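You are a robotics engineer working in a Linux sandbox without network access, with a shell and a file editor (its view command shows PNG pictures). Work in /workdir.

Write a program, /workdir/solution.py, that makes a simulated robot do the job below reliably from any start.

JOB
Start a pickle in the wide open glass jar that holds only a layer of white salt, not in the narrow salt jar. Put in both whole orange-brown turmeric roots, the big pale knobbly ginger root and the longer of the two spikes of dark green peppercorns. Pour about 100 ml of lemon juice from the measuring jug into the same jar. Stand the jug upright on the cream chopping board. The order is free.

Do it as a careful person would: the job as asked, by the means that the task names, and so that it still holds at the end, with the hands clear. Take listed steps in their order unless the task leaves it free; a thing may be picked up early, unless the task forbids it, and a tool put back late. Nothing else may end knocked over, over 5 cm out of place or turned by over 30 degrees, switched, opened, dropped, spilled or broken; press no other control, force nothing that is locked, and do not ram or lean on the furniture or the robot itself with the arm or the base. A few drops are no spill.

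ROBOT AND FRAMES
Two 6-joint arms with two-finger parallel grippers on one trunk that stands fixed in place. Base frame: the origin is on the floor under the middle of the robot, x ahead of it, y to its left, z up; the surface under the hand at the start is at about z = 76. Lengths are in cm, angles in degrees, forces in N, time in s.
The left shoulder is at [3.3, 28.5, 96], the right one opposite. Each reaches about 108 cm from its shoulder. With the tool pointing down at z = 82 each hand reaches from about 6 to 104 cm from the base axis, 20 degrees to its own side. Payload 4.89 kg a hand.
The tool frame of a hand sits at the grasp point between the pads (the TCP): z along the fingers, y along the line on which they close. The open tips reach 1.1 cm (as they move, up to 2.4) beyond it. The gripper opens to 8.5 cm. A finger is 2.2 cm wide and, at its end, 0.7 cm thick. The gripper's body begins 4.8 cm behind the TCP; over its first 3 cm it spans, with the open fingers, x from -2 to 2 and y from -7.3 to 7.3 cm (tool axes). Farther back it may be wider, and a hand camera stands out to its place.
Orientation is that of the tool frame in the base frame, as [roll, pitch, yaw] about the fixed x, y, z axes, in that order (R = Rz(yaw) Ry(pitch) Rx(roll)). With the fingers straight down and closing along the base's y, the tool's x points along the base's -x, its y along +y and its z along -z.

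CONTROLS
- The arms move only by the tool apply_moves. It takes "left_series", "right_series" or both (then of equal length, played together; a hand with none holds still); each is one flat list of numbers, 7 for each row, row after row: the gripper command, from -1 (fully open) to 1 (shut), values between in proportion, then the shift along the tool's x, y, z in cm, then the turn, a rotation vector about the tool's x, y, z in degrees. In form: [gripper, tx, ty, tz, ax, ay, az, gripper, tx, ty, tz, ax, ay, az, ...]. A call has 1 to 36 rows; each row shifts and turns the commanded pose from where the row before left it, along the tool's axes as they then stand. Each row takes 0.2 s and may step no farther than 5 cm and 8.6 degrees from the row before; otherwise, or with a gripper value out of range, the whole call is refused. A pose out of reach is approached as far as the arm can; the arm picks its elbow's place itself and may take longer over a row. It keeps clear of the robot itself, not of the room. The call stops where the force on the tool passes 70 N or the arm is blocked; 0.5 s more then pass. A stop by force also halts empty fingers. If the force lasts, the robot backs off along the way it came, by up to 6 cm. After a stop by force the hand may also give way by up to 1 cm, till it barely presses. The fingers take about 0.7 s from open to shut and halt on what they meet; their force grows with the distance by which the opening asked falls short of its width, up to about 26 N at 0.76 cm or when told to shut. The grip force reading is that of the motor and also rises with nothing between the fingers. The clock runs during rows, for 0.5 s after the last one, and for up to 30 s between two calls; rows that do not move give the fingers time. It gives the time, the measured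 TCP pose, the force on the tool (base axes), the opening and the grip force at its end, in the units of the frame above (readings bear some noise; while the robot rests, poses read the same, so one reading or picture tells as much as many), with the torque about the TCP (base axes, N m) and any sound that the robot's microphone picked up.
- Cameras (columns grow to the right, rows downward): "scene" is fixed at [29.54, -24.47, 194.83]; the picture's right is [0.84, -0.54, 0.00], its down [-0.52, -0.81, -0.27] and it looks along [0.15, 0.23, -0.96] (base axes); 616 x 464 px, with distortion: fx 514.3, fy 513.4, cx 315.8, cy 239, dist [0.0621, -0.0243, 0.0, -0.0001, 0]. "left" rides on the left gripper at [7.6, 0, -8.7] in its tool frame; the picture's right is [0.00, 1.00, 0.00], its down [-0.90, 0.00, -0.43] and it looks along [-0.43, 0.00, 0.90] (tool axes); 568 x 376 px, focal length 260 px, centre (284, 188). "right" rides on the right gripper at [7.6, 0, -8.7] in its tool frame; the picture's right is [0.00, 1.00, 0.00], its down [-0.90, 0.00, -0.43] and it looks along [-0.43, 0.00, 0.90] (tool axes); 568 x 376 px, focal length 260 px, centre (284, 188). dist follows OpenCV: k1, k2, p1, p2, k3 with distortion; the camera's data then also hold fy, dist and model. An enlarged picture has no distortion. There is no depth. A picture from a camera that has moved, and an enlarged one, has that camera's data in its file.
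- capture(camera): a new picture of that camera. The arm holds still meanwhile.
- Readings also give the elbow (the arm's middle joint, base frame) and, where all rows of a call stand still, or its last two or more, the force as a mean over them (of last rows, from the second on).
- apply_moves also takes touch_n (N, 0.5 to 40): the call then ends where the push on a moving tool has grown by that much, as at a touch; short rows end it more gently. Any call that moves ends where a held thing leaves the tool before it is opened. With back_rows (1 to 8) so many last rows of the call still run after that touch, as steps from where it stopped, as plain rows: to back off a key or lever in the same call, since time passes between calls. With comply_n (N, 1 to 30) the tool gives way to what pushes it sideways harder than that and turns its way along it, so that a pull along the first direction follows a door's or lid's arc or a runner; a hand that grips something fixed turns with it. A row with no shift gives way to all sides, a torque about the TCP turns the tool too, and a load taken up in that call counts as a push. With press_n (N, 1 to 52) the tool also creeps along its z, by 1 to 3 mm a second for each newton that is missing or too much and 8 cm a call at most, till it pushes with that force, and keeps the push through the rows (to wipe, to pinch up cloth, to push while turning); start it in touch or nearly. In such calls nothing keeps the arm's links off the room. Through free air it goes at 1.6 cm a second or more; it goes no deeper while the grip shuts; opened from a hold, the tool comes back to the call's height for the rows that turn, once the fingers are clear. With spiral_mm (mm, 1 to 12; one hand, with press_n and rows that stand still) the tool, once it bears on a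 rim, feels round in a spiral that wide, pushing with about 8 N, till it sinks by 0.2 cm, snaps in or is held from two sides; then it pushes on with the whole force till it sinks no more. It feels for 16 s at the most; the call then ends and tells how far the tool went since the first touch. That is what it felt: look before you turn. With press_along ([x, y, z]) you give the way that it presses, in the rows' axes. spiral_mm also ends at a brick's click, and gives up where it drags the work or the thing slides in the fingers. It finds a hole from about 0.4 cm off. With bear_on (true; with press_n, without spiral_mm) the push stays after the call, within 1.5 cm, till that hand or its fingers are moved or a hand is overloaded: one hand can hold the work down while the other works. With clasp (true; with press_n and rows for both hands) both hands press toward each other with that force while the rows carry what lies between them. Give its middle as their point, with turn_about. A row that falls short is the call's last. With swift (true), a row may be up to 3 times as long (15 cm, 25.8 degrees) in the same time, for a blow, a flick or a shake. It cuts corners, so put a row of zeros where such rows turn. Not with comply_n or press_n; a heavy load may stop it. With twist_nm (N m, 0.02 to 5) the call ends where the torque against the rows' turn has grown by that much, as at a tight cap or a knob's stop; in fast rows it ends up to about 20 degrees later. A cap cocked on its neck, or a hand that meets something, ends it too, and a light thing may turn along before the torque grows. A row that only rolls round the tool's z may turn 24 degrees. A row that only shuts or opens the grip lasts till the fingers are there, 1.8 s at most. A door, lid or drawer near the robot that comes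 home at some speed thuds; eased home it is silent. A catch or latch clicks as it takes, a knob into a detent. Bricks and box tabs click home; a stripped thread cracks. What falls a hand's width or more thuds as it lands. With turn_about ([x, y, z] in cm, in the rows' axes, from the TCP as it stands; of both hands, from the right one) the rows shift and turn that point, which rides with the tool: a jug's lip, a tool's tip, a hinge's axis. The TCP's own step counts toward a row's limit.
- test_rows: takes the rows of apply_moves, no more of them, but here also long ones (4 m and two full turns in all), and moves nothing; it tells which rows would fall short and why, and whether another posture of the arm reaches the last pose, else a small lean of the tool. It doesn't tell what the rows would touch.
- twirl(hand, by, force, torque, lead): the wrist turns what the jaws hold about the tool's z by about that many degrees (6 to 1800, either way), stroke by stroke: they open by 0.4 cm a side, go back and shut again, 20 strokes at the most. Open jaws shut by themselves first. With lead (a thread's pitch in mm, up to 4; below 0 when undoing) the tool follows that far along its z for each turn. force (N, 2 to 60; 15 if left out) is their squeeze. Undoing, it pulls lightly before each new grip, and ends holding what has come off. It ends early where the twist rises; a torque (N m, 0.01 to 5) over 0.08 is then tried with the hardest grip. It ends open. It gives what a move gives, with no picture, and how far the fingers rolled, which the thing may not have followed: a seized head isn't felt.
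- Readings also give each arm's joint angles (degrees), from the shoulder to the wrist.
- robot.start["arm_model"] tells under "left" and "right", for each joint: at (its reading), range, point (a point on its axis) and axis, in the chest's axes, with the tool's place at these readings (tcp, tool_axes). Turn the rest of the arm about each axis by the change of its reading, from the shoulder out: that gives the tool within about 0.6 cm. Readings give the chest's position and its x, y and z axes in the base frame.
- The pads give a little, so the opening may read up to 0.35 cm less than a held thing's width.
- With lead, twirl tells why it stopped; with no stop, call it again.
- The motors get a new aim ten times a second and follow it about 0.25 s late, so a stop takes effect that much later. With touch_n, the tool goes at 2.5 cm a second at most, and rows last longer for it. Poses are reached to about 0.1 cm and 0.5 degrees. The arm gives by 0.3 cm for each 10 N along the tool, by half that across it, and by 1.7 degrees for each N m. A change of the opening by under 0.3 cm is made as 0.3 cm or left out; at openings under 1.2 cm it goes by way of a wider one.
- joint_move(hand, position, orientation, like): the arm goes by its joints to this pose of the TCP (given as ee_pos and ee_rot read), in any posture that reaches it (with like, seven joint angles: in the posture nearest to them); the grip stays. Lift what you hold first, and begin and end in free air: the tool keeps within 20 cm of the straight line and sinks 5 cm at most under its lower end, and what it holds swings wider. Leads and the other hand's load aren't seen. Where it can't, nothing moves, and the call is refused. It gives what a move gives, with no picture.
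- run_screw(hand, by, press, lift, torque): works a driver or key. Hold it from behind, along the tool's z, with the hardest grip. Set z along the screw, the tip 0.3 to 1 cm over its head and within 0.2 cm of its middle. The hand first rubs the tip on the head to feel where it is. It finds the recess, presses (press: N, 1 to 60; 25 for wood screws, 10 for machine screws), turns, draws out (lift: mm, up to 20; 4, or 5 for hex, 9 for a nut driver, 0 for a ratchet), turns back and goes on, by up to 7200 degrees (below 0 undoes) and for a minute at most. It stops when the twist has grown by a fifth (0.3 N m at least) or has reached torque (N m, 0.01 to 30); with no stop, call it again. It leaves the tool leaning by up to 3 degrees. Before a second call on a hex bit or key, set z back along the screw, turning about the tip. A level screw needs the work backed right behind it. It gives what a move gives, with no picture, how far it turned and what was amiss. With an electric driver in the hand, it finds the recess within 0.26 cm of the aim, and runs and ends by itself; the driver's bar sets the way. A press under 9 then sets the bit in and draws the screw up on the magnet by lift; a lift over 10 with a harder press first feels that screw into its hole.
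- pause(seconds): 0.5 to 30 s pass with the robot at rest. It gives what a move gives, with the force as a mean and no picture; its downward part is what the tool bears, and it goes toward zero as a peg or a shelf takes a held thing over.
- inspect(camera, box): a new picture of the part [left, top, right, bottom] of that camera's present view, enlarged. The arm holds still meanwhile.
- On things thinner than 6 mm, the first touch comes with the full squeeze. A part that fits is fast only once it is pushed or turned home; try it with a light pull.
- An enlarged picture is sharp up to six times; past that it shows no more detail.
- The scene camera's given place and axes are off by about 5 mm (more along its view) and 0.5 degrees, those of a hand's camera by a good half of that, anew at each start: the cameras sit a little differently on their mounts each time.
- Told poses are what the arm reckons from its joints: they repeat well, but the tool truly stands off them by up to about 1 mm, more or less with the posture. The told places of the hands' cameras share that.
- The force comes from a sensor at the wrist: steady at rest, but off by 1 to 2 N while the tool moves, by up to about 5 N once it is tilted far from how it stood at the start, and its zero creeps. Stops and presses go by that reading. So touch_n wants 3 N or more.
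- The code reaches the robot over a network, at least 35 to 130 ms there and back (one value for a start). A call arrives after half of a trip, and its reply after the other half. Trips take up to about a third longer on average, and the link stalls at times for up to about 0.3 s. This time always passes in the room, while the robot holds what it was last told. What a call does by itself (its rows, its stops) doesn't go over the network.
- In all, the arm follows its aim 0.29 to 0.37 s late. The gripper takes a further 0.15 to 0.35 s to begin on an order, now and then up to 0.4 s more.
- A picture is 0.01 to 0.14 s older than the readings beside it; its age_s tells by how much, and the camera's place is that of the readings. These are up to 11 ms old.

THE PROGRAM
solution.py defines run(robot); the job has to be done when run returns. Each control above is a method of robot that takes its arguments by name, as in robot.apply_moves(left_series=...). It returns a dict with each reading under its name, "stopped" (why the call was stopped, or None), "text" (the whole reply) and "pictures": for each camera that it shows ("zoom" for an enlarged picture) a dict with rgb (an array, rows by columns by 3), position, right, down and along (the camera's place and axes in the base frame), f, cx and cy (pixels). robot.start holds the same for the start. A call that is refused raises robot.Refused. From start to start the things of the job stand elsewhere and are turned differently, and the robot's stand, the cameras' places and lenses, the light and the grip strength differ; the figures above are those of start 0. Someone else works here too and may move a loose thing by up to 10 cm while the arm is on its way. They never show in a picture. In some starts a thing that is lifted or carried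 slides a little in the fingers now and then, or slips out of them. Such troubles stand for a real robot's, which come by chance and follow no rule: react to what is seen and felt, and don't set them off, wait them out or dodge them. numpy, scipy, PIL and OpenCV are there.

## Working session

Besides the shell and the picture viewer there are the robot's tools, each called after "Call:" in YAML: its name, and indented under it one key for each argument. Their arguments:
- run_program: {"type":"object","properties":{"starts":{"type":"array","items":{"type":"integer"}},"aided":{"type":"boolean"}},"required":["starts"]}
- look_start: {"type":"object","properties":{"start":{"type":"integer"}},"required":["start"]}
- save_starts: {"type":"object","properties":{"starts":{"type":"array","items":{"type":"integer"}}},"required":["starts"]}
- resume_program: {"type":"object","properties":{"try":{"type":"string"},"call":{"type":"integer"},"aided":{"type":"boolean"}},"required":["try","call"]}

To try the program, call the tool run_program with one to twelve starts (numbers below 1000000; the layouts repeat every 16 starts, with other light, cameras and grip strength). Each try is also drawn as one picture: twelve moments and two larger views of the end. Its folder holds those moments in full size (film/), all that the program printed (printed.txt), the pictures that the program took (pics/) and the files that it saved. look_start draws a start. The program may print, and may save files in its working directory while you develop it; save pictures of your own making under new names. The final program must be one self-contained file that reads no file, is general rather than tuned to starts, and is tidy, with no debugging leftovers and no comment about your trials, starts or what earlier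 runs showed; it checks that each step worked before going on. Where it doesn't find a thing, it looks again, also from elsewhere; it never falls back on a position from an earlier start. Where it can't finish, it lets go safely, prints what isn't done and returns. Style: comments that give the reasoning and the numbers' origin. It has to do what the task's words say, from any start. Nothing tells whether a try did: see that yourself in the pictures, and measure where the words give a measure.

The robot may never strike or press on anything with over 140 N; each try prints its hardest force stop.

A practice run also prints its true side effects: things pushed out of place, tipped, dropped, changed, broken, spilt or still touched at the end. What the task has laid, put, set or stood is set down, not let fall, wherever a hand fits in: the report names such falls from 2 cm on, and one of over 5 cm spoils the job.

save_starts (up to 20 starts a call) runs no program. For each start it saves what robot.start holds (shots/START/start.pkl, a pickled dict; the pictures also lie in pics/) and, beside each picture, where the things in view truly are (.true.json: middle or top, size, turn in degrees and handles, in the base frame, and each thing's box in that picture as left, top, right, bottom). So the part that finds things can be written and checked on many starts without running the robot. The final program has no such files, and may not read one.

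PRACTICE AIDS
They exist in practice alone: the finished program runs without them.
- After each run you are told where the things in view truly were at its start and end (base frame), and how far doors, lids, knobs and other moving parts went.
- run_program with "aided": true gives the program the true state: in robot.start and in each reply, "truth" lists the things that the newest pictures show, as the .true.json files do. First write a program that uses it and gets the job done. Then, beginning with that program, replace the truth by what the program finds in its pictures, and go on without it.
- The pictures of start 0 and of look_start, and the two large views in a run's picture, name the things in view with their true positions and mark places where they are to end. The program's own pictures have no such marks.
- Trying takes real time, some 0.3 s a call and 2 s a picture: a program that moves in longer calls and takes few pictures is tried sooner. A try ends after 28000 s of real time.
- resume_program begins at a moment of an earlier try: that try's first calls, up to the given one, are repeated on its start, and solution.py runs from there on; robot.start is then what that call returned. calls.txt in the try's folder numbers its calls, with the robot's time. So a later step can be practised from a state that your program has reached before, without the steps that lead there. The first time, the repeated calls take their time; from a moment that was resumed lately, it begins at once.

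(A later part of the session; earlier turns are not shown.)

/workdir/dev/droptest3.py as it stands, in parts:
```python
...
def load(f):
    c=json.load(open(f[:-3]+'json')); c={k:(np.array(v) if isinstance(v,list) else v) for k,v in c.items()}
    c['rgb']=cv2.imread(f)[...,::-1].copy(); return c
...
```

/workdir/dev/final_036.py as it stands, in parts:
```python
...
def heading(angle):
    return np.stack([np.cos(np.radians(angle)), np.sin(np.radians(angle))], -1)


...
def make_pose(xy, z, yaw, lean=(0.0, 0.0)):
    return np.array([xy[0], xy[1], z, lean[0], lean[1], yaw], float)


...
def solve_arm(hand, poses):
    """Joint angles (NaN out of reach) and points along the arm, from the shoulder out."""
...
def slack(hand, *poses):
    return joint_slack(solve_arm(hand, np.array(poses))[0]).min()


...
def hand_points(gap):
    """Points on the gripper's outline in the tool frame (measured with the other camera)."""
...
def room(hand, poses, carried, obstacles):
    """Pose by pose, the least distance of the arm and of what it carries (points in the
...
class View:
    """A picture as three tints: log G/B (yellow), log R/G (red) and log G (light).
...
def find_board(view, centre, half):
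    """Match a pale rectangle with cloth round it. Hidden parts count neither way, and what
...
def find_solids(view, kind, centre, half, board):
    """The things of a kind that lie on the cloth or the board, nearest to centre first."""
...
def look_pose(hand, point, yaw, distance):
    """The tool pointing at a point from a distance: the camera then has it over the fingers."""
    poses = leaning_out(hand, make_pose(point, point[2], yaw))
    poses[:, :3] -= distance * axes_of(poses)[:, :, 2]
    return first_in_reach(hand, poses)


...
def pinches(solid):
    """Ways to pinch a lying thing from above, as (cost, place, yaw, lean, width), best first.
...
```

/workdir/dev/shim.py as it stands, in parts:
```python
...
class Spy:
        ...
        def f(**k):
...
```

Call:
run_program:
  starts: [0,1,2,3,4,5,6,7,8,9,10,11]
  aided: true

```text
start 0: the program ran to its end; ended at 224 s after 112 calls; force stops 0; side effects: none; picture: runs/038_start0/film.png
truly, at the start (base frame, cm): turmeric root middle [25.2, -8.9, 76.8], turned 32.0 degrees; wide jar middle [61.4, 14.3, 83.6], turned 82.0 degrees; turmeric root middle [59.3, -24.4, 76.8], turned -99.0 degrees; ginger root middle [50.5, -33.6, 77.4], turned 96.0 degrees; green pepper spike middle [76.7, -8.7, 77.4], turned -60.0 degrees; measuring jug middle [39.8, -5.8, 81.8], turned -101.0 degrees; chopping board top [79.8, -12.8, 76.8], turned 88.0 degrees; orange lid middle [68.0, -44.0, 88.9], turned 90.0 degrees; small pickle jar middle [68.0, -44.0, 82.9], turned 90.0 degrees; big pickle jar middle [75.0, -58.0, 86.2], turned 90.0 degrees
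truly, at the end (base frame, cm): turmeric root middle [64.8, 13.5, 79.0], turned -56.0 degrees; wide jar middle [61.4, 14.3, 83.6], turned 82.0 degrees; turmeric root middle [60.2, 16.0, 79.2], turned 122.0 degrees; ginger root middle [62.9, 14.4, 78.4], turned 84.0 degrees; green pepper spike middle [60.3, 17.5, 78.7], turned -138.0 degrees; measuring jug middle [39.8, -5.8, 81.8], turned -101.0 degrees; chopping board top [79.8, -12.8, 76.8], turned 88.0 degrees; peppercorn middle [66.2, 5.9, 76.3], turned 90.0 degrees; green pepper spike middle [64.5, -7.2, 76.5], turned 90.0 degrees; gold lid middle [82.9, 4.8, 76.5], turned 110.0 degrees; red lid middle [91.3, 8.7, 78.4], turned 98.0 degrees; chopping board middle [81.3, -12.8, 76.4], turned 88.0 degrees
truly, parts that move: lighter button slides from 0 (shut) to 4 (open) mm: -0 at the start, -0 to -0 on the way, -0 at the end
Done [True, True, True, True] 163 s real 20 s cpu

start 1: the program ran to its end; ended at 230 s after 113 calls; force stops 0; side effects: none; picture: runs/038_start1/film.png
truly, at the start (base frame, cm): turmeric root middle [52.6, -17.7, 76.8], turned 98.0 degrees; wide jar middle [71.6, 7.2, 83.6], turned 53.0 degrees; turmeric root middle [68.4, -43.5, 76.8], turned -102.0 degrees; ginger root middle [62.2, -20.5, 77.4], turned -76.0 degrees; green pepper spike middle [93.6, -24.3, 77.4], turned -156.0 degrees; measuring jug middle [46.2, -3.1, 81.8], turned 163.0 degrees; chopping board top [89.9, -22.7, 76.8], turned 88.0 degrees; orange lid middle [78.0, -54.0, 88.9], turned 90.0 degrees
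truly, at the end (base frame, cm): turmeric root middle [69.8, 9.1, 79.1], turned 126.0 degrees; wide jar middle [71.6, 7.2, 83.6], turned 53.0 degrees; turmeric root middle [74.2, 4.1, 78.0], turned -77.0 degrees; ginger root middle [70.8, 7.6, 78.5], turned -121.0 degrees; green pepper spike middle [72.8, 9.7, 80.1], turned -43.0 degrees; measuring jug middle [46.2, -3.1, 81.8], turned 163.0 degrees; chopping board top [89.9, -22.7, 76.8], turned 88.0 degrees; peppercorn middle [82.1, 1.4, 76.3], turned 90.0 degrees; peppercorn middle [76.2, -4.1, 76.3], turned 90.0 degrees; peppercorn middle [83.5, -5.6, 76.3], turned 90.0 degrees; peppercorn middle [84.4, -5.2, 76.3], turned 90.0 degrees; lighter middle [90.6, 5.2, 76.6], turned 68.0 degrees; lighter button middle [91.2, 8.1, 76.6], slid to -0.0 (shut 0.0, open 0.4); green pepper spike middle [74.5, -17.1, 76.5], turned 90.0 degrees; gold lid middle [92.9, -5.2, 76.5], turned 110.0 degrees; peppercorn middle [75.8, -18.8, 76.3], turned 90.0 degrees
truly, parts that move: lighter button slides from 0 (shut) to 4 (open) mm: -0 at the start, -0 to -0 on the way, -0 at the end
Done [True, True, True, True] 158 s real 17 s cpu

start 2: the program ran to its end; ended at 228 s after 113 calls; force stops 0; side effects: none; picture: runs/038_start2/film.png
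truly, at the start (base frame, cm): turmeric root middle [32.9, -14.4, 76.8], turned -26.0 degrees; wide jar middle [51.4, 7.7, 83.6], turned -140.0 degrees; turmeric root middle [52.9, -22.8, 76.8], turned 74.0 degrees; ginger root middle [53.6, -33.8, 77.4], turned 111.0 degrees; green pepper spike middle [85.3, -17.1, 77.4], turned -29.0 degrees; measuring jug middle [32.8, 0.2, 81.8], turned 0.0 degrees; chopping board top [79.8, -12.7, 76.8], turned 88.0 degrees; orange lid middle [68.0, -44.0, 88.9], turned 90.0 degrees; small pickle jar middle [68.0, -44.0, 82.9], turned 90.0 degrees
truly, at the end (base frame, cm): turmeric root middle [53.7, 4.4, 78.5], turned -40.0 degrees; wide jar middle [51.4, 7.7, 83.6], turned -140.0 degrees; turmeric root middle [48.0, 7.9, 79.6], turned 96.0 degrees; ginger root middle [50.8, 9.0, 78.5], turned -171.0 degrees; green pepper spike middle [52.7, 9.7, 79.3], turned -34.0 degrees; measuring jug middle [32.8, 0.2, 81.8], turned 0.0 degrees; chopping board top [79.8, -12.7, 76.8], turned 88.0 degrees; green pepper spike middle [64.5, -7.1, 76.5], turned 90.0 degrees; lighter middle [80.6, 15.2, 76.6], turned 68.0 degrees; lighter button middle [81.2, 18.1, 76.6], slid to -0.0 (shut 0.0, open 0.4); gold lid middle [82.9, 4.8, 76.5], turned 110.0 degrees; peppercorn middle [72.3, -20.5, 76.3], turned 90.0 degrees
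truly, parts that move: lighter button slides from 0 (shut) to 4 (open) mm: -0 at the start, -0 to -0 on the way, -0 at the end
Done [True, True, True, True] 169 s real 20 s cpu

start 3: the program ran to its end; ended at 240 s after 112 calls; force stops 0; side effects: none; picture: runs/038_start3/film.png
truly, at the start (base frame, cm): turmeric root middle [77.9, -6.7, 76.8], turned 139.0 degrees; wide jar middle [56.7, 16.3, 83.6], turned -74.0 degrees; turmeric root middle [48.9, -12.7, 76.8], turned 3.0 degrees; ginger root middle [83.9, -21.2, 77.4], turned -133.0 degrees; green pepper spike middle [91.1, 14.8, 77.4], turned 95.0 degrees; measuring jug middle [66.6, -0.8, 81.8], turned -166.0 degrees; chopping board top [93.8, 12.1, 76.8], turned 133.0 degrees
truly, at the end (base frame, cm): turmeric root middle [57.9, 17.6, 80.6], turned 145.0 degrees; wide jar middle [56.7, 16.3, 83.6], turned -74.0 degrees; turmeric root middle [55.1, 13.7, 77.9], turned -178.0 degrees; ginger root middle [57.0, 17.7, 78.5], turned 159.0 degrees; green pepper spike middle [57.2, 18.4, 79.3], turned 162.0 degrees; measuring jug middle [66.6, -0.8, 81.8], turned -166.0 degrees; chopping board top [93.8, 12.1, 76.8], turned 133.0 degrees; lighter middle [74.6, 32.4, 76.6], turned 113.0 degrees; green pepper spike middle [79.0, 5.2, 76.5], turned 135.0 degrees; peppercorn middle [81.0, 4.9, 76.3], turned 135.0 degrees; gold lid middle [83.5, 26.6, 76.5], turned 155.0 degrees; red lid middle [86.7, 35.4, 78.4], turned 143.0 degrees
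truly, parts that move: lighter button slides from 0 (shut) to 4 (open) mm: -0 at the start, -0 to -0 on the way, -0 at the end
Done [True, True, True, True] 171 s real 19 s cpu

start 4: the program ran to its end; ended at 257 s after 117 calls; force stops 0; side effects: none; picture: runs/038_start4/film.png
truly, at the start (base frame, cm): turmeric root middle [62.5, -13.2, 76.8], turned -36.0 degrees; wide jar middle [71.9, 11.9, 83.6], turned -177.0 degrees; turmeric root middle [41.8, -37.9, 76.8], turned 24.0 degrees; ginger root middle [70.4, -23.0, 77.4], turned -10.0 degrees; green pepper spike middle [83.0, -17.9, 77.4], turned -176.0 degrees; measuring jug middle [54.0, -0.9, 81.8], turned -30.0 degrees; chopping board top [89.8, -17.8, 76.8], turned 88.0 degrees
truly, at the end (base frame, cm): turmeric root middle [70.0, 13.2, 79.8], turned 156.0 degrees; wide jar middle [71.9, 11.9, 83.6], turned -177.0 degrees; turmeric root middle [71.6, 11.4, 80.9], turned 135.0 degrees; ginger root middle [71.6, 10.0, 79.0], turned 175.0 degrees; green pepper spike middle [73.4, 13.6, 79.3], turned 175.0 degrees; measuring jug middle [54.0, -0.9, 81.8], turned -30.0 degrees; chopping board top [89.8, -17.8, 76.8], turned 88.0 degrees; peppercorn middle [82.1, 6.3, 76.3], turned 90.0 degrees; peppercorn middle [76.2, 0.9, 76.3], turned 90.0 degrees; peppercorn middle [83.5, -0.6, 76.3], turned 90.0 degrees; peppercorn middle [84.4, -0.2, 76.3], turned 90.0 degrees; lighter middle [90.6, 10.1, 76.6], turned 68.0 degrees; green pepper spike middle [74.5, -12.2, 76.5], turned 90.0 degrees; gold lid middle [92.9, -0.2, 76.5], turned 110.0 degrees; red lid middle [101.3, 3.7, 78.4], turned 98.0 degrees; lemon middle [95.5, 35.5, 78.3], turned 95.0 degrees
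truly, parts that move: lighter button slides from 0 (shut) to 4 (open) mm: -0 at the start, -0 to -0 on the way, -0 at the end
Done [True, True, True, True] 176 s real 19 s cpu

start 5: the program ran to its end; ended at 228 s after 113 calls; force stops 0; side effects: none; picture: runs/038_start5/film.png
truly, at the start (base frame, cm): turmeric root middle [45.2, -0.3, 76.8], turned -64.0 degrees; wide jar middle [67.2, 20.9, 83.6], turned -88.0 degrees; turmeric root middle [59.2, -19.8, 76.8], turned -47.0 degrees; ginger root middle [56.5, -2.6, 77.4], turned 44.0 degrees; green pepper spike middle [89.7, -10.4, 77.4], turned 122.0 degrees; measuring jug middle [42.7, 12.9, 81.8], turned -110.0 degrees; chopping board top [84.8, -7.8, 76.8], turned 88.0 degrees
truly, at the end (base frame, cm): turmeric root middle [66.9, 24.8, 78.8], turned -160.0 degrees; wide jar middle [67.2, 20.9, 83.6], turned -88.0 degrees; turmeric root middle [68.0, 23.9, 78.1], turned -8.0 degrees; ginger root middle [64.9, 19.3, 82.2], turned -71.0 degrees; green pepper spike middle [69.0, 21.0, 78.1], turned 39.0 degrees; measuring jug middle [42.7, 12.9, 81.8], turned -110.0 degrees; chopping board top [84.8, -7.8, 76.8], turned 88.0 degrees; peppercorn middle [71.2, 10.9, 76.3], turned 90.0 degrees; peppercorn middle [77.1, 16.3, 76.3], turned 90.0 degrees; peppercorn middle [78.5, 9.4, 76.3], turned 90.0 degrees; peppercorn middle [79.4, 9.8, 76.3], turned 90.0 degrees; lighter middle [85.6, 20.1, 76.6], turned 68.0 degrees; green pepper spike middle [69.5, -2.2, 76.5], turned 90.0 degrees; gold lid middle [87.9, 9.8, 76.5], turned 110.0 degrees; red lid middle [96.3, 13.7, 78.4], turned 98.0 degrees; chopping board middle [86.3, -7.8, 76.4], turned 88.0 degrees
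truly, parts that move: lighter button slides from 0 (shut) to 4 (open) mm: -0 at the start, -0 to -0 on the way, -0 at the end
Done [True, True, True, True] 163 s real 18 s cpu

start 6: the program ran to its end; ended at 225 s after 111 calls; force stops 0; side effects: none; picture: runs/038_start6/film.png
truly, at the start (base frame, cm): turmeric root middle [35.8, -26.3, 76.8], turned -168.0 degrees; wide jar middle [65.2, 22.4, 83.6], turned -35.0 degrees; turmeric root middle [32.2, -12.4, 76.8], turned 9.0 degrees; ginger root middle [58.5, -23.2, 77.4], turned 16.0 degrees; green pepper spike middle [76.5, -10.8, 77.4], turned -104.0 degrees; measuring jug middle [33.8, 5.5, 81.8], turned 107.0 degrees; chopping board top [79.8, -12.8, 76.8], turned 88.0 degrees; orange lid middle [68.0, -44.0, 88.9], turned 90.0 degrees
truly, at the end (base frame, cm): turmeric root middle [67.4, 23.9, 80.5], turned 128.0 degrees; wide jar middle [65.2, 22.4, 83.6], turned -35.0 degrees; turmeric root middle [65.0, 24.4, 79.4], turned 71.0 degrees; ginger root middle [66.1, 21.7, 78.5], turned 49.0 degrees; green pepper spike middle [67.1, 25.2, 79.2], turned -54.0 degrees; measuring jug middle [33.8, 5.5, 81.8], turned 107.0 degrees; chopping board top [79.8, -12.8, 76.8], turned 88.0 degrees; peppercorn middle [72.1, 11.3, 76.3], turned 90.0 degrees; peppercorn middle [66.2, 5.9, 76.3], turned 90.0 degrees; lighter middle [80.6, 15.1, 76.6], turned 68.0 degrees; peppercorn middle [73.5, 4.4, 76.3], turned 90.0 degrees; peppercorn middle [74.4, 4.8, 76.3], turned 90.0 degrees; gold lid middle [82.9, 4.8, 76.5], turned 110.0 degrees; lemon middle [85.5, 40.5, 78.3], turned 95.0 degrees; red lid middle [91.3, 8.7, 78.4], turned 98.0 degrees; green pepper spike middle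 [64.5, -7.2, 76.5], turned 90.0 degrees
truly, parts that move: lighter button slides from 0 (shut) to 4 (open) mm: -0 at the start, -0 to -0 on the way, -0 at the end
Done [True, True, True, True] 164 s real 19 s cpu

start 7: the program ran to its end; ended at 245 s after 114 calls; force stops 0; side effects: none; picture: runs/038_start7/film.png
truly, at the start (base frame, cm): turmeric root middle [38.4, 8.2, 76.8], turned 31.0 degrees; wide jar middle [60.1, 22.0, 83.6], turned 90.0 degrees; turmeric root middle [28.5, 2.0, 76.8], turned -134.0 degrees; ginger root middle [52.5, -25.2, 77.4], turned 63.0 degrees; green pepper spike middle [71.6, -8.4, 77.4], turned 165.0 degrees; measuring jug middle [50.0, 2.2, 81.8], turned -95.0 degrees; chopping board top [79.8, -12.8, 76.8], turned 88.0 degrees
truly, at the end (base frame, cm): turmeric root middle [57.7, 19.0, 77.8], turned -129.0 degrees; wide jar middle [60.1, 22.0, 83.6], turned 90.0 degrees; turmeric root middle [59.3, 21.2, 79.5], turned 133.0 degrees; ginger root middle [60.5, 23.4, 78.4], turned 156.0 degrees; green pepper spike middle [60.6, 23.9, 78.8], turned -170.0 degrees; measuring jug middle [50.0, 2.2, 81.8], turned -95.0 degrees; chopping board top [79.8, -12.8, 76.8], turned 88.0 degrees; peppercorn middle [72.1, 11.3, 76.3], turned 90.0 degrees; peppercorn middle [66.2, 5.9, 76.3], turned 90.0 degrees; lighter middle [80.6, 15.1, 76.6], turned 68.0 degrees; gold lid middle [82.9, 4.8, 76.5], turned 110.0 degrees; green pepper spike middle [64.5, -7.2, 76.5], turned 90.0 degrees; lemon middle [85.5, 40.5, 78.3], turned 95.0 degrees; red lid middle [91.3, 8.7, 78.4], turned 98.0 degrees; garlic bulb middle [95.4, 15.3, 77.2], turned -163.0 degrees
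truly, parts that move: lighter button slides from 0 (shut) to 4 (open) mm: -0 at the start, -0 to -0 on the way, -0 at the end
Done [True, True, True, True] 180 s real 19 s cpu

start 8: the program ran to its end; ended at 214 s after 111 calls; force stops 0; side effects: none; picture: runs/038_start8/film.png
truly, at the start (base frame, cm): turmeric root middle [48.1, -18.8, 76.8], turned 114.0 degrees; wide jar middle [56.8, 22.6, 83.6], turned -74.0 degrees; turmeric root middle [58.3, -20.3, 76.8], turned -99.0 degrees; ginger root middle [84.3, -17.5, 77.4], turned -55.0 degrees; green pepper spike middle [88.5, 12.4, 77.4], turned -138.0 degrees; measuring jug middle [57.9, -0.4, 81.8], turned 75.0 degrees; chopping board top [93.8, 12.1, 76.8], turned 133.0 degrees
truly, at the end (base frame, cm): turmeric root middle [59.6, 24.1, 80.6], turned 149.0 degrees; wide jar middle [56.8, 22.6, 83.6], turned -74.0 degrees; turmeric root middle [57.5, 22.1, 79.9], turned 102.0 degrees; ginger root middle [56.9, 22.2, 78.4], turned 20.0 degrees; green pepper spike middle [58.8, 23.4, 80.2], turned -46.0 degrees; measuring jug middle [57.9, -0.4, 81.8], turned 75.0 degrees; chopping board top [93.8, 12.1, 76.8], turned 133.0 degrees; peppercorn middle [70.9, 15.7, 76.3], turned 135.0 degrees; lighter button middle [72.9, 34.9, 76.6], slid to -0.0 (shut 0.0, open 0.4); lighter middle [74.6, 32.4, 76.6], turned 113.0 degrees; gold lid middle [83.5, 26.6, 76.5], turned 155.0 degrees; green pepper spike middle [79.0, 5.2, 76.5], turned 135.0 degrees; lemon middle [60.1, 53.7, 78.3], turned 140.0 degrees; red lid middle [86.7, 35.4, 78.4], turned 143.0 degrees; garlic bulb middle [84.9, 42.9, 77.2], turned -118.0 degrees
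truly, parts that move: lighter button slides from 0 (shut) to 4 (open) mm: -0 at the start, -0 to -0 on the way, -0 at the end
Done [True, True, True, True] 153 s real 19 s cpu

start 9: the program ran to its end; ended at 215 s after 111 calls; force stops 0; side effects: none; picture: runs/038_start9/film.png
truly, at the start (base frame, cm): turmeric root middle [53.5, 0.7, 76.8], turned -53.0 degrees; wide jar middle [55.4, 19.4, 83.6], turned 4.0 degrees; turmeric root middle [38.5, -23.8, 76.8], turned -173.0 degrees; ginger root middle [58.0, -17.0, 77.4], turned -37.0 degrees; green pepper spike middle [89.6, -10.2, 77.4], turned -115.0 degrees; measuring jug middle [41.3, 10.2, 81.8], turned -101.0 degrees; chopping board top [84.8, -7.8, 76.8], turned 88.0 degrees; orange lid middle [73.0, -39.0, 88.9], turned 90.0 degrees
truly, at the end (base frame, cm): turmeric root middle [51.5, 19.6, 78.9], turned -119.0 degrees; wide jar middle [55.4, 19.4, 83.6], turned 4.0 degrees; turmeric root middle [60.0, 20.5, 78.4], turned 88.0 degrees; ginger root middle [56.4, 18.5, 78.4], turned 36.0 degrees; green pepper spike middle [55.9, 16.7, 79.3], turned -48.0 degrees; measuring jug middle [41.3, 10.2, 81.8], turned -101.0 degrees; chopping board top [84.8, -7.8, 76.8], turned 88.0 degrees; peppercorn middle [71.2, 10.9, 76.3], turned 90.0 degrees; green pepper spike middle [69.5, -2.2, 76.5], turned 90.0 degrees; lighter middle [85.6, 20.1, 76.6], turned 68.0 degrees; gold lid middle [87.9, 9.8, 76.5], turned 110.0 degrees
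truly, parts that move: lighter button slides from 0 (shut) to 4 (open) mm: -0 at the start, -0 to -0 on the way, -0 at the end
Done [True, True, True, True] 159 s real 18 s cpu

start 10: the program ran to its end; ended at 282 s after 137 calls; force stops 0; side effects: none; picture: runs/038_start10/film.png
truly, at the start (base frame, cm): turmeric root middle [39.5, -6.8, 76.8], turned 9.0 degrees; wide jar middle [55.9, 9.6, 83.6], turned -82.0 degrees; turmeric root middle [29.4, -29.6, 76.8], turned -170.0 degrees; ginger root middle [56.4, -32.7, 77.4], turned -91.0 degrees; green pepper spike middle [86.4, -22.0, 77.4], turned -20.0 degrees; measuring jug middle [61.2, -6.4, 81.8], turned 164.0 degrees; chopping board top [84.9, -22.7, 76.8], turned 88.0 degrees; orange lid middle [73.0, -54.0, 88.9], turned 90.0 degrees
truly, at the end (base frame, cm): turmeric root middle [56.4, 9.3, 80.3], turned -35.0 degrees; wide jar middle [55.9, 9.6, 83.6], turned -82.0 degrees; turmeric root middle [54.9, 12.9, 79.0], turned 139.0 degrees; ginger root middle [56.5, 9.8, 78.4], turned 121.0 degrees; green pepper spike middle [58.2, 9.4, 79.4], turned 66.0 degrees; measuring jug middle [61.2, -6.4, 81.8], turned 164.0 degrees; chopping board top [84.9, -22.7, 76.8], turned 88.0 degrees; lighter middle [85.6, 5.2, 76.6], turned 68.0 degrees; green pepper spike middle [69.5, -17.1, 76.5], turned 90.0 degrees; lighter button middle [86.2, 8.1, 76.6], slid to -0.0 (shut 0.0, open 0.4); gold lid middle [87.9, -5.2, 76.5], turned 110.0 degrees
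truly, parts that move: lighter button slides from 0 (shut) to 4 (open) mm: -0 at the start, -0 to -0 on the way, -0 at the end
  ** MOVED 223.2 turmeric root 23.0 [ 40.6 -11.   76.8] [[36.06, 62.04, 117.74], [45.03, -6.42, 98.61]]
Trouble: the right hand stopped on its way: stopped in row 9 (right hand): the held thing left the tool; the commanded p
Done [True, True, True, True] 211 s real 23 s cpu

start 11: the program ran to its end; ended at 230 s after 112 calls; force stops 0; side effects: none; picture: runs/038_start11/film.png
truly, at the start (base frame, cm): turmeric root middle [42.6, 19.4, 76.8], turned 169.0 degrees; wide jar middle [65.5, 26.5, 83.6], turned -104.0 degrees; turmeric root middle [44.5, -11.0, 76.8], turned 47.0 degrees; ginger root middle [49.7, -27.8, 77.4], turned 171.0 degrees; green pepper spike middle [78.4, -7.2, 77.4], turned 138.0 degrees; measuring jug middle [41.1, 7.9, 81.8], turned -161.0 degrees; chopping board top [79.8, -7.8, 76.8], turned 88.0 degrees
truly, at the end (base frame, cm): turmeric root middle [66.9, 29.0, 79.3], turned 140.0 degrees; wide jar middle [65.4, 26.5, 83.6], turned -105.0 degrees; turmeric root middle [69.8, 26.6, 78.0], turned 49.0 degrees; ginger root middle [65.1, 25.7, 80.0], turned 120.0 degrees; green pepper spike middle [67.8, 27.6, 77.7], turned -47.0 degrees; measuring jug middle [41.1, 7.9, 81.8], turned -161.0 degrees; chopping board top [79.8, -7.8, 76.8], turned 88.0 degrees; peppercorn middle [72.1, 16.3, 76.3], turned 90.0 degrees; peppercorn middle [66.2, 10.9, 76.3], turned 90.0 degrees; lighter middle [80.6, 20.1, 76.6], turned 68.0 degrees; peppercorn middle [73.5, 9.4, 76.3], turned 90.0 degrees; peppercorn middle [74.4, 9.8, 76.3], turned 90.0 degrees; gold lid middle [82.9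, 9.8, 76.5], turned 110.0 degrees; lemon middle [85.5, 45.5, 78.3], turned 95.0 degrees; red lid middle [91.3, 13.7, 78.4], turned 98.0 degrees; green pepper spike middle [64.5, -2.2, 76.5], turned 90.0 degrees
truly, parts that move: lighter button slides from 0 (shut) to 4 (open) mm: -0 at the start, -0 to -0 on the way, -0 at the end
Done [True, True, True, True] 173 s real 19 s cpu
```

```bash
cd /workdir && cut -c1-230 runs/038_start10/log.txt | tail -26; grep -h "REL\|new area" runs/038_start*/log.txt | cut -c1-200 | head -50; sed -n 60,182p solution.py
```

```text
[138] low 1.12 -0.09
REL spike [(array([-0.6,  0.8, 89.2]), 60, [7.3, 5.9, 1.2]), (array([ 13.6, -26.6,  76.5]), 0, [3.9, 1.5, 1.0])] -> [(array([ 2.3, -0.2, 79.5]), 78, [7.3, 5.9, 1.2]), (array([ 13.6, -26.6,  76.5]), 0, [3.9, 1.5, 1.0])]
[147] new area 8.27
[154] pick turmeric right [  38.3    -8.39   78.5    -0.     -0.   -110.  ] 1.67
[163] gripped 1.48
[166] lifted 1.48
[176] lower -1.0 0 [ 1.2  -0.2  -1.17] -180
[181] low 1.48 -0.01
REL turmeric [(array([ 0.6, -0.6, 88.5]), 6, [3.6, 5.2, 1.7])] -> [(array([ 0.4, -0.3, 80.4]), 44, [3.6, 5.2, 1.7])]
[188] new area 8.84
[209] pick turmeric right [ 29.3  -29.24  78.68   4.34 -24.62 100.  ] 3.17
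[218] gripped 2.84
[221] lifted 2.84
  ** MOVED 223.2 turmeric root 23.0 [ 40.6 -11.   76.8] [[36.06, 62.04, 117.74], [45.03, -6.42, 98.61]]
  !! play 223.2 travel stopped in row 9 (right hand): the held thing left the tool; the commanded pose is now the measured one [-10.77 -16.    -5.59   0.03  -0.5  -33.  ] [0.0, 0.0, -0.4] []
   223.2 ['heard: thud']
Trouble: the right hand stopped on its way: stopped in row 9 (right hand): the held thing left the tool; the commanded pose is now the measured one.
[240] survey [55.92  9.61] [62.41 -6.76 76.  ] 283.77 Board(centre=array([ 87.25, -22.75]), yaw=-1) {'jar': [array([89.  , -5.08]), array([ 91.38, -50.98]), array([25.97, -8.36])], 'jug': [array([62.8 , -6.81])], 'turmeric': [arra
[254] pick turmeric right [ 40.98 -12.73  78.5   -0.     0.   110.  ] 1.29
[263] gripped 1.4
[265] lifted 1.4
[270] lower -1.2 30 [-0.8 -0.2 -0.5] -180
[275] low 1.4 -0.08
REL turmeric [(array([ 0.4, -0.3, 80.3]), 44, [3.6, 5.2, 1.7]), (array([ 0.1,  0.1, 88.2]), 34, [3.4, 4.6, 1.6])] -> [(array([ 0.6, -0.3, 80.3]), 46, [3.6, 5.2, 1.7]), (array([-0.9,  3.3, 79. ]), 112, [3.4, 4.6, 1.6])]
[282] new area 7.13
Done [True, True, True, True]
REL ginger [(array([ 0.4,  0. , 88.8]), 72, [10.6, 6.8, 2.9])] -> [(array([ 1.5,  0.1, 78.5]), 3, [10.6, 6.8, 2.9])]
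[94] new area 31.26
REL spike [(array([ 0.3, -0.3, 88.8]), 45, [7.3, 5.9, 1.2]), (array([  3. , -21.5,  76.5]), 0, [3.9, 1.5, 1.0])] -> [(array([-1.2,  3.1, 78.8]), 60, [7.3, 5.9, 1.2]), (array([  3. , -21.5,  76.5]), 0,
[134] new area 7.8
REL turmeric [(array([-0.1,  0.1, 88. ]), 17, [3.4, 4.6, 1.6])] -> [(array([-1.2,  1.7, 79.3]), 79, [3.4, 4.6, 1.6])]
[177] new area 5.74
REL turmeric [(array([ 0.2,  1.1, 88.7]), 31, [3.6, 5.2, 1.7]), (array([-1.1,  1.8, 79.2]), 79, [3.4, 4.6, 1.6])] -> [(array([ 3.4, -0.7, 79. ]), 107, [3.6, 5.2, 1.7]), (array([-1.2,  1.8, 79.2]), 80,
[224] new area 4.31
REL ginger [(array([-0.1, -0.2, 89. ]), 71, [10.6, 6.8, 2.9])] -> [(array([-0.8,  0.5, 78.6]), 3, [10.6, 6.8, 2.9])]
[95] new area 31.37
REL spike [(array([-0.4,  0.9, 89.9]), 68, [7.3, 5.9, 1.2]), (array([  2.9, -24.3,  76.5]), 0, [3.9, 1.5, 1.0])] -> [(array([ 0.9,  2.5, 80.1]), 141, [7.3, 5.9, 1.2]), (array([  2.9, -24.3,  76.5]), 0
[140] new area 7.07
REL turmeric [(array([-0.8,  0.4, 88.4]), 30, [3.6, 5.2, 1.7])] -> [(array([ 0.7,  1.8, 80.9]), 33, [3.6, 5.2, 1.7])]
[190] new area 8.17
REL turmeric [(array([ 0.7,  1.8, 80.8]), 32, [3.6, 5.2, 1.7]), (array([-0.2, -0.1, 88.1]), 19, [3.4, 4.6, 1.6])] -> [(array([-1.8,  1.9, 79.1]), 57, [3.6, 5.2, 1.7]), (array([ 2.6, -3.1, 78. ]), 159,
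[229] new area 11.41
REL ginger [(array([-0.1,  0.1, 88.6]), 71, [10.6, 6.8, 2.9])] -> [(array([ 0.7,  0.3, 78.5]), 4, [10.6, 6.8, 2.9])]
[98] new area 34.27
REL spike [(array([-0.6,  0.8, 89.2]), 60, [7.3, 5.9, 1.2]), (array([ 13.6, -26.6,  76.5]), 0, [3.9, 1.5, 1.0])] -> [(array([ 2.3, -0.2, 79.5]), 78, [7.3, 5.9, 1.2]), (array([ 13.6, -26.6,  76.5]), 0,
[147] new area 8.27
REL turmeric [(array([ 0.6, -0.6, 88.5]), 6, [3.6, 5.2, 1.7])] -> [(array([ 0.4, -0.3, 80.4]), 44, [3.6, 5.2, 1.7])]
[188] new area 8.84
REL turmeric [(array([ 0.4, -0.3, 80.3]), 44, [3.6, 5.2, 1.7]), (array([ 0.1,  0.1, 88.2]), 34, [3.4, 4.6, 1.6])] -> [(array([ 0.6, -0.3, 80.3]), 46, [3.6, 5.2, 1.7]), (array([-0.9,  3.3, 79. ]), 112,
[282] new area 7.13
REL ginger [(array([-0.4,  0.1, 89. ]), 71, [10.6, 6.8, 2.9])] -> [(array([-0.5,  0.3, 84.4]), 56, [10.6, 6.8, 2.9])]
[101] new area 33.15
REL spike [(array([ 0.7,  0.2, 89.2]), 61, [7.3, 5.9, 1.2])] -> [(array([ 2.3,  1.2, 77.9]), 43, [7.3, 5.9, 1.2])]
[145] new area 8.5
REL turmeric [(array([-22.8,  -7.1,  76.8]), 1, [3.6, 5.2, 1.7]), (array([ 0.2,  0.2, 88.3]), 34, [3.4, 4.6, 1.6])] -> [(array([-22.8,  -7.1,  76.8]), 1, [3.6, 5.2, 1.7]), (array([ 4.3,  0.2, 78.1]), 
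[193] new area 3.86
REL turmeric [(array([-0.6,  0.8, 88.3]), 31, [3.6, 5.2, 1.7]), (array([ 4.3,  0.2, 78. ]), 40, [3.4, 4.6, 1.6])] -> [(array([ 1.4,  2.5, 79.3]), 28, [3.6, 5.2, 1.7]), (array([ 4.3,  0.1, 78. ]), 38, 
[230] new area 7.69
REL ginger [(array([ 0.2,  0.2, 88.8]), 71, [10.6, 6.8, 2.9])] -> [(array([-0.5,  1.2, 78.6]), 2, [10.6, 6.8, 2.9])]
[100] new area 33.47
REL spike [(array([ 0.6,  0.9, 89.1]), 61, [7.3, 5.9, 1.2]), (array([ 13.1, -14.8,  76.5]), 0, [3.9, 1.5, 1.0])] -> [(array([ 1.8,  1.7, 79.5]), 86, [7.3, 5.9, 1.2]), (array([ 13.1, -14.8,  76.5]), 0,
[148] new area 9.02
REL turmeric [(array([-18.5, -22.1,  76.8]), 1, [3.6, 5.2, 1.7]), (array([-0.1,  0.2, 88.2]), 21, [3.4, 4.6, 1.6])] -> [(array([-18.5, -22.1,  76.8]), 1, [3.6, 5.2, 1.7]), (array([-0.4,  0.7, 80.7]), 
[186] new area 5.63
REL turmeric [(array([ 0.1,  1. , 88.5]), 33, [3.6, 5.2, 1.7]), (array([-0.4,  0.7, 80.7]), 88, [3.4, 4.6, 1.6])] -> [(array([ 2.3, -3.3, 78.6]), 43, [3.6, 5.2, 1.7]), (array([-3.4,  0.2, 79.7]), 160,
[228] new area 13.75
REL ginger [(array([ 0. ,  0.2, 88.6]), 71, [10.6, 6.8, 2.9])] -> [(array([ 0.3,  1.4, 78.6]), 1, [10.6, 6.8, 2.9])]
[100] new area 36.06
REL spike [(array([ 0.9,  0.1, 89.2]), 63, [7.3, 5.9, 1.2]), (array([ 22.2, -11.1,  76.5]), 0, [3.9, 1.5, 1.0])] -> [(array([ 0.4,  2.1, 79.3]), 157, [7.3, 5.9, 1.2]), (array([ 22.2, -11.1,  76.5]), 0
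[152] new area 10.09
REL turmeric [(array([-0.1,  0. , 88.2]), 34, [3.4, 4.6, 1.6])] -> [(array([-1.6, -1.8, 78.6]), 28, [3.4, 4.6, 1.6])]
[200] new area 6.44
REL turmeric [(array([-0.5,  0.7, 88.5]), 31, [3.6, 5.2, 1.7]), (array([-1.6, -2.2, 78.3]), 26, [3.4, 4.6, 1.6])] -> [(array([ 1.1,  1.3, 80.6]), 44, [3.6, 5.2, 1.7]), (array([-1.7, -2.6, 77.9]), 14, 
[240] new area 10.95
REL ginger [(array([ 0.2, -0.1, 89. ]), 71, [10.6, 6.8, 2.9])] -> [(array([-0.3, -1.3, 79.8]), 118, [10.6, 6.8, 2.9])]
[108] new area 36.86
    return np.array([xy[0], xy[1], z, lean[0], lean[1], yaw], float)


def raised(pose, by):
    return pose + [0, 0, by, 0, 0, 0]


def alike(a, b, cm, degrees):
    turned = max(apart(a[3:], b[3:]), abs(wrap(a[5] - b[5])))
    return np.linalg.norm(a[:3] - b[:3]) < cm and turned < degrees


def at_height(xy, z):
    return np.concatenate([xy, np.broadcast_to(z, np.shape(xy)[:-1])[..., None]], -1)


def axes_of(poses):
    """The tool's axes, as columns, for one pose or many."""
    zero = np.zeros_like(poses[..., 5])
    lean = Rotation.from_rotvec(np.stack([poses[..., 4], -poses[..., 3], zero], -1), degrees=True)
    yaw = Rotation.from_rotvec(np.stack([zero, zero, poses[..., 5]], -1), degrees=True)
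    return (lean * yaw).as_matrix() @ FINGERS_DOWN


def pose_from(position, axes):
    z = axes[:, 2]
    lean = z[:2] / max(np.hypot(*z[:2]), 1e-9) * np.degrees(np.arccos(np.clip(-z[2], -1, 1)))
    back = Rotation.from_rotvec([-lean[1], lean[0], 0], degrees=True).apply(-axes[:, 0])
    return make_pose(position, position[2], bearing(back), lean)


def to_base(poses, points):
    """Points given in the tool's frame, in the base frame."""
    return points @ np.swapaxes(axes_of(poses), -1, -2) + poses[..., None, :3]


def to_tool(pose, points):
    return (points - pose[:3]) @ axes_of(pose)


def along_path(waypoints, step, turn, eased=False):
    """Poses from the first waypoint to the last, at most step cm and turn degrees apart."""
    waypoints = np.array(waypoints)
    waypoints[:, 5] = np.unwrap(waypoints[:, 5], period=360)
    change = np.diff(waypoints, axis=0)
    turned = np.linalg.norm(change[:, 3:5], axis=1) + np.abs(change[:, 5])
    cost = np.maximum(np.linalg.norm(change[:, :3], axis=1) / step, turned / turn) + 1e-6
    marks = np.concatenate([[0], np.cumsum(cost)])
    ramp = np.array([0.1, 0.3, 0.5, 0.7, 0.9] if eased else [])     # a second up to speed
    cruise = np.ones(max(int(np.ceil(marks[-1] - 2 * ramp.sum())), 1))
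    done = np.cumsum(np.concatenate([[0], ramp, cruise, ramp[::-1]]))
    return np.stack([np.interp(done / done[-1] * marks[-1], marks, w) for w in waypoints.T], 1)


# ---------------------------------------------------------------------- reach and room
# Link lengths and joint ranges are those of robot.start["arm_model"]. The left arm is the
# mirror image of the right one.

HANDS = ("left", "right")
SHOULDER = {"left": np.array([6.0, 42.0, 96.0]), "right": np.array([6.0, -42.0, 96.0])}
UPPER_ARM, FOREARM, WRIST_SIDE, WRIST_LINK, HAND_LENGTH = 42.5, 39.2, 13.4, 10.0, 24.2
# The ranges less a margin, which also keeps off the stretched elbow and the straight wrist.
JOINT_LOW = np.array([-100, -70, 8, -55, 12, -170])
JOINT_HIGH = np.array([120, 100, 155, 262, 168, 170])
PARKED = {"left": make_pose((36, 62), 118, 0), "right": make_pose((36, -62), 118, 0)}
LINK_RADIUS = 6.0


def solve_arm(hand, poses):
    """Joint angles (NaN out of reach) and points along the arm, from the shoulder out."""
    mirror = np.array([1, -1 if hand == "left" else 1, 1])
    axes = axes_of(poses)
    x, z = axes[..., 0] * mirror, axes[..., 2] * mirror
    wrist = (poses[:, :3] - SHOULDER[hand]) * mirror - HAND_LENGTH * z

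    def dot(a, b):
        return np.sum(a * b, -1)

    with np.errstate(invalid="ignore"):
        q1 = np.arctan2(wrist[:, 1], wrist[:, 0]) - np.arcsin(WRIST_SIDE / apart(wrist, [0, 0]))
        out = at_height(heading(np.degrees(q1)), 0.0)
        side = np.cross(UP, out)
        pitch = np.arctan2(-dot(z, out), -z[:, 2])
        link = out * np.cos(pitch)[:, None] - UP * np.sin(pitch)[:, None]
        end = wrist - WRIST_LINK * link - WRIST_SIDE * side
        q3 = np.arccos((dot(end, end) - UPPER_ARM ** 2 - FOREARM ** 2) / (2 * UPPER_ARM * FOREARM))
    q2 = (np.arctan2(dot(end, out), end[:, 2])
          - np.arctan2(FOREARM * np.sin(q3), UPPER_ARM + FOREARM * np.cos(q3)))
    q5 = np.arccos(np.clip(dot(z, side), -1, 1))
    q6 = np.arctan2(dot(np.cross(x, link), z), -dot(link, x))
    elbow = UPPER_ARM * (out * np.sin(q2)[:, None] + UP * np.cos(q2)[:, None])
    points = [elbow * k + WRIST_SIDE * side for k in np.linspace(0, 1, 5)]
    points += [elbow + (end - elbow) * k for k in np.linspace(0, 1, 5)]
    points += [end + WRIST_SIDE * side, wrist]
    return (np.degrees(np.stack([q1, q2, q3, q2 + q3 - pitch, q5, q6], 1)),
            np.stack(points, 1) * mirror + SHOULDER[hand])


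def joint_slack(joints):
    """Degrees left to the nearest limit, pose by pose; negative out of reach."""
    return np.nan_to_num(np.minimum(joints - JOINT_LOW, JOINT_HIGH - joints).min(1), nan=-90.0)


def slack(hand, *poses):
    return joint_slack(solve_arm(hand, np.array(poses))[0]).min()


def first_in_reach(hand, poses):
    """The first of some poses at which the elbow is still well bent."""
    return poses[np.argmax(np.nan_to_num(solve_arm(hand, poses)[0][:, 2]) > JOINT_LOW[2] + 12)]


def leaning_out(hand, pose):
    """The pose with the fingers leant ever farther away from the shoulder, which adds reach."""
    outward = heading(bearing(pose[:3] - SHOULDER[hand]))
    return pose + np.arange(0, 55, 5)[:, None] * [0, 0, 0, *outward, 0]


def fingertip(gap):
    """How far the tips reach beyond the TCP: they swing forward as they close."""
    return np.interp(gap, [2.0, 3.5, 5.5, 8.5], [2.4, 2.3, 2.0, 1.1])
```

```bash
cd /workdir && sed -n 198,222p dev/final_036.py; cat > dev/replay10.py <<'EOF'
import sys,glob,json,cv2,numpy as np
sys.path.insert(0,'/workdir/dev'); import final_036 as S
np.set_printoptions(precision=1,suppress=True,linewidth=200,legacy='1.25')
def view(f):
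    c=json.load(open(f[:-3]+'json'))
    c={k:(np.array(v,float) if isinstance(v,list) else v) for k,v in c.items()}; c['rgb']=cv2.imread(f)[...,::-1].copy()
    return S.View(c)
d='runs/035_start122'
board=S.find_board(view(d+'/pics/004_scene.png'),S.WORK_CENTRE,S.WORK_HALF)
v=view(d+'/pics/067_right.png')
s=S.find_solids(v,'turmeric',np.array([29.4,-29.6]),8,board)[0]
seen=set()
for i,(c,place,yaw,lean,w) in enumerate(S.pinches(s)[:900]):
    key=(yaw//30,lean,round(w),round((place-s.centre)@S.heading(yaw)/1.5))
    if key in seen: continue
    seen.add(key); out=[]
    for hand in S.HANDS:
        grasp=S.make_pose(place,78.5,yaw,lean*S.heading(yaw)); hover=S.look_pose(hand,grasp[:3],yaw,9.0)
        J=S.solve_arm(hand,np.array([grasp]))[0][0]
        out.append('%s slack %5.1f free %5.1f %s'%(hand[0],S.slack(hand,hover,grasp),S.room(hand,np.linspace(hover,grasp,4),S.hand_points(4.5),[]).min(),J.round()))
    if len(seen)<26: print('#%3d cost %.2f yaw %4d lean %3d w %.1f mid %4.1f |'%(i,c,yaw,lean,w,(place-s.centre)@S.heading(yaw)),' | '.join(out))
EOF
python3 dev/replay10.py
```

```text
def room(hand, poses, carried, obstacles):
    """Pose by pose, the least distance of the arm and of what it carries (points in the
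    tool frame) from the obstacles (upright cylinders: x, y, radius, top) and the robot."""
    links = np.nan_to_num(solve_arm(hand, poses)[1])
    moving = to_base(poses, carried)
    points = np.concatenate([moving, links[:, 7:]], 1)
    radius = np.repeat([0.0, LINK_RADIUS], [moving.shape[1], links.shape[1] - 7])
    least = links[:, 7:, 2].min(1) - LINK_RADIUS - TABLE - 3     # low things lie about
    for x, y, size, top in obstacles:
        aside, above = apart(points, [x, y]) - size, points[..., 2] - top
        distance = np.where((aside > 0) & (above > 0), np.hypot(aside, above),
                            np.maximum(aside, above))
        least = np.minimum(least, (distance - radius).min(1))
    other = HANDS[hand == "left"]
    idle = np.concatenate([solve_arm(other, PARKED[other][None])[1][0],
                           to_base(PARKED[other], np.outer([0, -8, -16], UP))])
    to_idle = np.linalg.norm(points[:, ::3, None] - idle, axis=-1).min((1, 2)) - 2 * LINK_RADIUS
    to_own = np.linalg.norm(moving[:, ::2, None] - links[:, None, :10], axis=-1).min((1, 2))
    to_trunk = moving[..., 0].min(1) - 12.0
    return np.min([least, to_idle, to_own - LINK_RADIUS, to_trunk], axis=0)


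def find_route(hand, start, goal, carried, obstacles, upright=False, not_over=None):
    """Waypoints of a free way from start to goal, or None.

#  0 cost 5.49 yaw -100 lean   0 w 1.4 mid -2.0 | l slack  53.9 free  -2.9 [ 61.  46.  79. 125.  90. -39.] | r slack  -3.0 free   8.7 [  2.  -2. 158. 156.  90. 102.]
#  2 cost 5.74 yaw  -90 lean   0 w 1.4 mid -1.9 | l slack  53.9 free  -3.8 [ 61.  46.  79. 126.  90. -29.] | r slack  -3.2 free   9.0 [  2.  -2. 158. 156.  90.  92.]
#  3 cost 5.80 yaw  -90 lean   0 w 1.5 mid -1.7 | l slack  53.7 free  -4.0 [ 61.  46.  79. 125.  90. -29.] | r slack  -3.4 free   9.1 [  1.  -3. 158. 156.  90.  91.]
#  4 cost 5.92 yaw  100 lean   0 w 2.2 mid  1.2 | l slack   8.7 free  -5.0 [ 61.  47.  78. 125.  90. 161.] | r slack  -4.3 free   9.4 [   0.   -4.  159.  156.   90. -100.]
#  6 cost 5.99 yaw -100 lean -25 w 1.4 mid -2.0 | l slack  42.0 free  -2.9 [ 65.  58.  54.  91. 104. -32.] | r slack -11.7 free   7.8 [-26.  -9. 167. 151.  66.  73.]
#  9 cost 6.07 yaw  -80 lean   0 w 2.3 mid -0.7 | l slack  52.7 free  -5.2 [ 61.  47.  77. 124.  90. -19.] | r slack  -4.6 free   9.4 [ -1.  -4. 160. 156.  90.  79.]
# 12 cost 6.10 yaw -100 lean   0 w 1.5 mid -1.6 | l slack  53.5 free  -3.3 [ 61.  47.  79. 125.  90. -39.] | r slack  -3.5 free   8.7 [  1.  -3. 158. 156.  90. 101.]
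# 20 cost 6.24 yaw  -90 lean -25 w 1.4 mid -1.9 | l slack  41.1 free  -3.8 [ 64.  59.  51.  88. 101. -24.] | r slack  -8.7 free   9.0 [-24.  -8. 164. 145.  67.  64.]
# 22 cost 6.30 yaw  -90 lean -25 w 1.5 mid -1.7 | l slack  40.8 free  -4.0 [ 64.  59.  51.  87. 101. -24.] | r slack  -8.8 free   9.1 [-25.  -8. 164. 145.  67.  63.]
# 23 cost 6.32 yaw  100 lean  20 w 2.2 mid  1.2 | l slack   5.9 free  -5.0 [ 63.  57.  55.  93.  96. 164.] | r slack  -6.3 free   9.4 [ -20.   -8.  161.  143.   73. -121.]
# 24 cost 6.40 yaw  -70 lean   0 w 3.1 mid -0.0 | l slack  51.8 free  -5.4 [ 62.  48.  75. 124.  90.  -8.] | r slack  -5.3 free   8.9 [ -3.  -5. 160. 155.  90.  67.]
# 34 cost 6.52 yaw  110 lean   0 w 3.1 mid  0.1 | l slack  -1.8 free  -5.4 [ 62.  48.  76. 124.  90. 172.] | r slack  -5.3 free   8.9 [  -3.   -5.  160.  155.   90. -113.]
# 36 cost 6.53 yaw   80 lean   0 w 1.9 mid  1.4 | l slack  29.2 free  -3.3 [ 61.  47.  78. 125.  90. 141.] | r slack  -3.4 free   8.7 [  1.  -3. 158. 156.  90. -79.]
# 40 cost 6.57 yaw  -80 lean -25 w 2.3 mid -0.7 | l slack  37.9 free  -5.2 [ 64.  62.  46.  83.  97. -15.] | r slack  -6.0 free   9.4 [-25.  -7. 161. 139.  70.  52.]
# 43 cost 6.60 yaw -100 lean -25 w 1.5 mid -1.6 | l slack  41.5 free  -3.3 [ 65.  59.  53.  90. 104. -32.] | r slack -11.9 free   7.6 [-27. -10. 167. 149.  66.  71.]
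# 60 cost 6.83 yaw  -70 lean  20 w 3.1 mid -0.0 | l slack  55.7 free  -5.4 [ 61.  44.  93. 157.  87.  -9.] | r slack  -2.7 free   7.6 [ 16.   5. 158. 164. 110.  86.]
# 65 cost 6.90 yaw  -70 lean -25 w 3.1 mid -0.0 | l slack  34.7 free  -5.4 [63. 63. 43. 81. 93. -7.] | r slack  -3.1 free   8.9 [-24.  -6. 158. 134.  72.  43.]
# 67 cost 6.92 yaw  110 lean  20 w 3.1 mid  0.1 | l slack  -3.0 free  -5.4 [ 63.  59.  51.  90.  93. 173.] | r slack  -4.1 free   8.9 [ -21.   -7.  159.  139.   75. -132.]
# 69 cost 6.93 yaw   80 lean  20 w 1.9 mid  1.4 | l slack  23.8 free  -3.3 [ 65.  56.  58.  97. 101. 146.] | r slack -10.6 free   8.7 [ -22.   -9.  166.  153.   70. -102.]
# 84 cost 7.07 yaw   80 lean   0 w 3.2 mid  0.0 | l slack  28.8 free  -4.1 [ 61.  48.  75. 123.  90. 141.] | r slack  -4.3 free   8.8 [ -3.  -4. 159. 156.  90. -83.]
# 87 cost 7.09 yaw -100 lean   0 w 3.2 mid  0.0 | l slack  51.6 free  -4.2 [ 61.  48.  75. 123.  90. -39.] | r slack  -4.4 free   8.8 [ -3.  -4. 159. 156.  90.  97.]
# 89 cost 7.13 yaw -100 lean   0 w 2.6 mid -0.8 | l slack  52.5 free  -3.8 [ 61.  47.  77. 124.  90. -39.] | r slack  -3.9 free   8.8 [ -1.  -3. 159. 156.  90.  99.]
# 96 cost 7.19 yaw  110 lean -25 w 3.1 mid  0.1 | l slack  -1.8 free  -5.4 [ 60.  44.  96. 165.  86. 171.] | r slack  -1.6 free   6.9 [ 21.   7. 157. 164. 115. -89.]
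#100 cost 7.22 yaw   80 lean   0 w 2.6 mid  0.8 | l slack  29.0 free  -3.7 [ 61.  47.  77. 124.  90. 141.] | r slack  -3.9 free   8.8 [ -1.  -3. 159. 156.  90. -81.]
#128 cost 7.40 yaw   40 lean   0 w 2.0 mid -1.7 | l slack  50.9 free  -8.3 [ 63.  49.  74. 123.  90. 103.] | r slack  -7.3 free   7.7 [ -6.  -8. 162. 155.  90. -46.]
```

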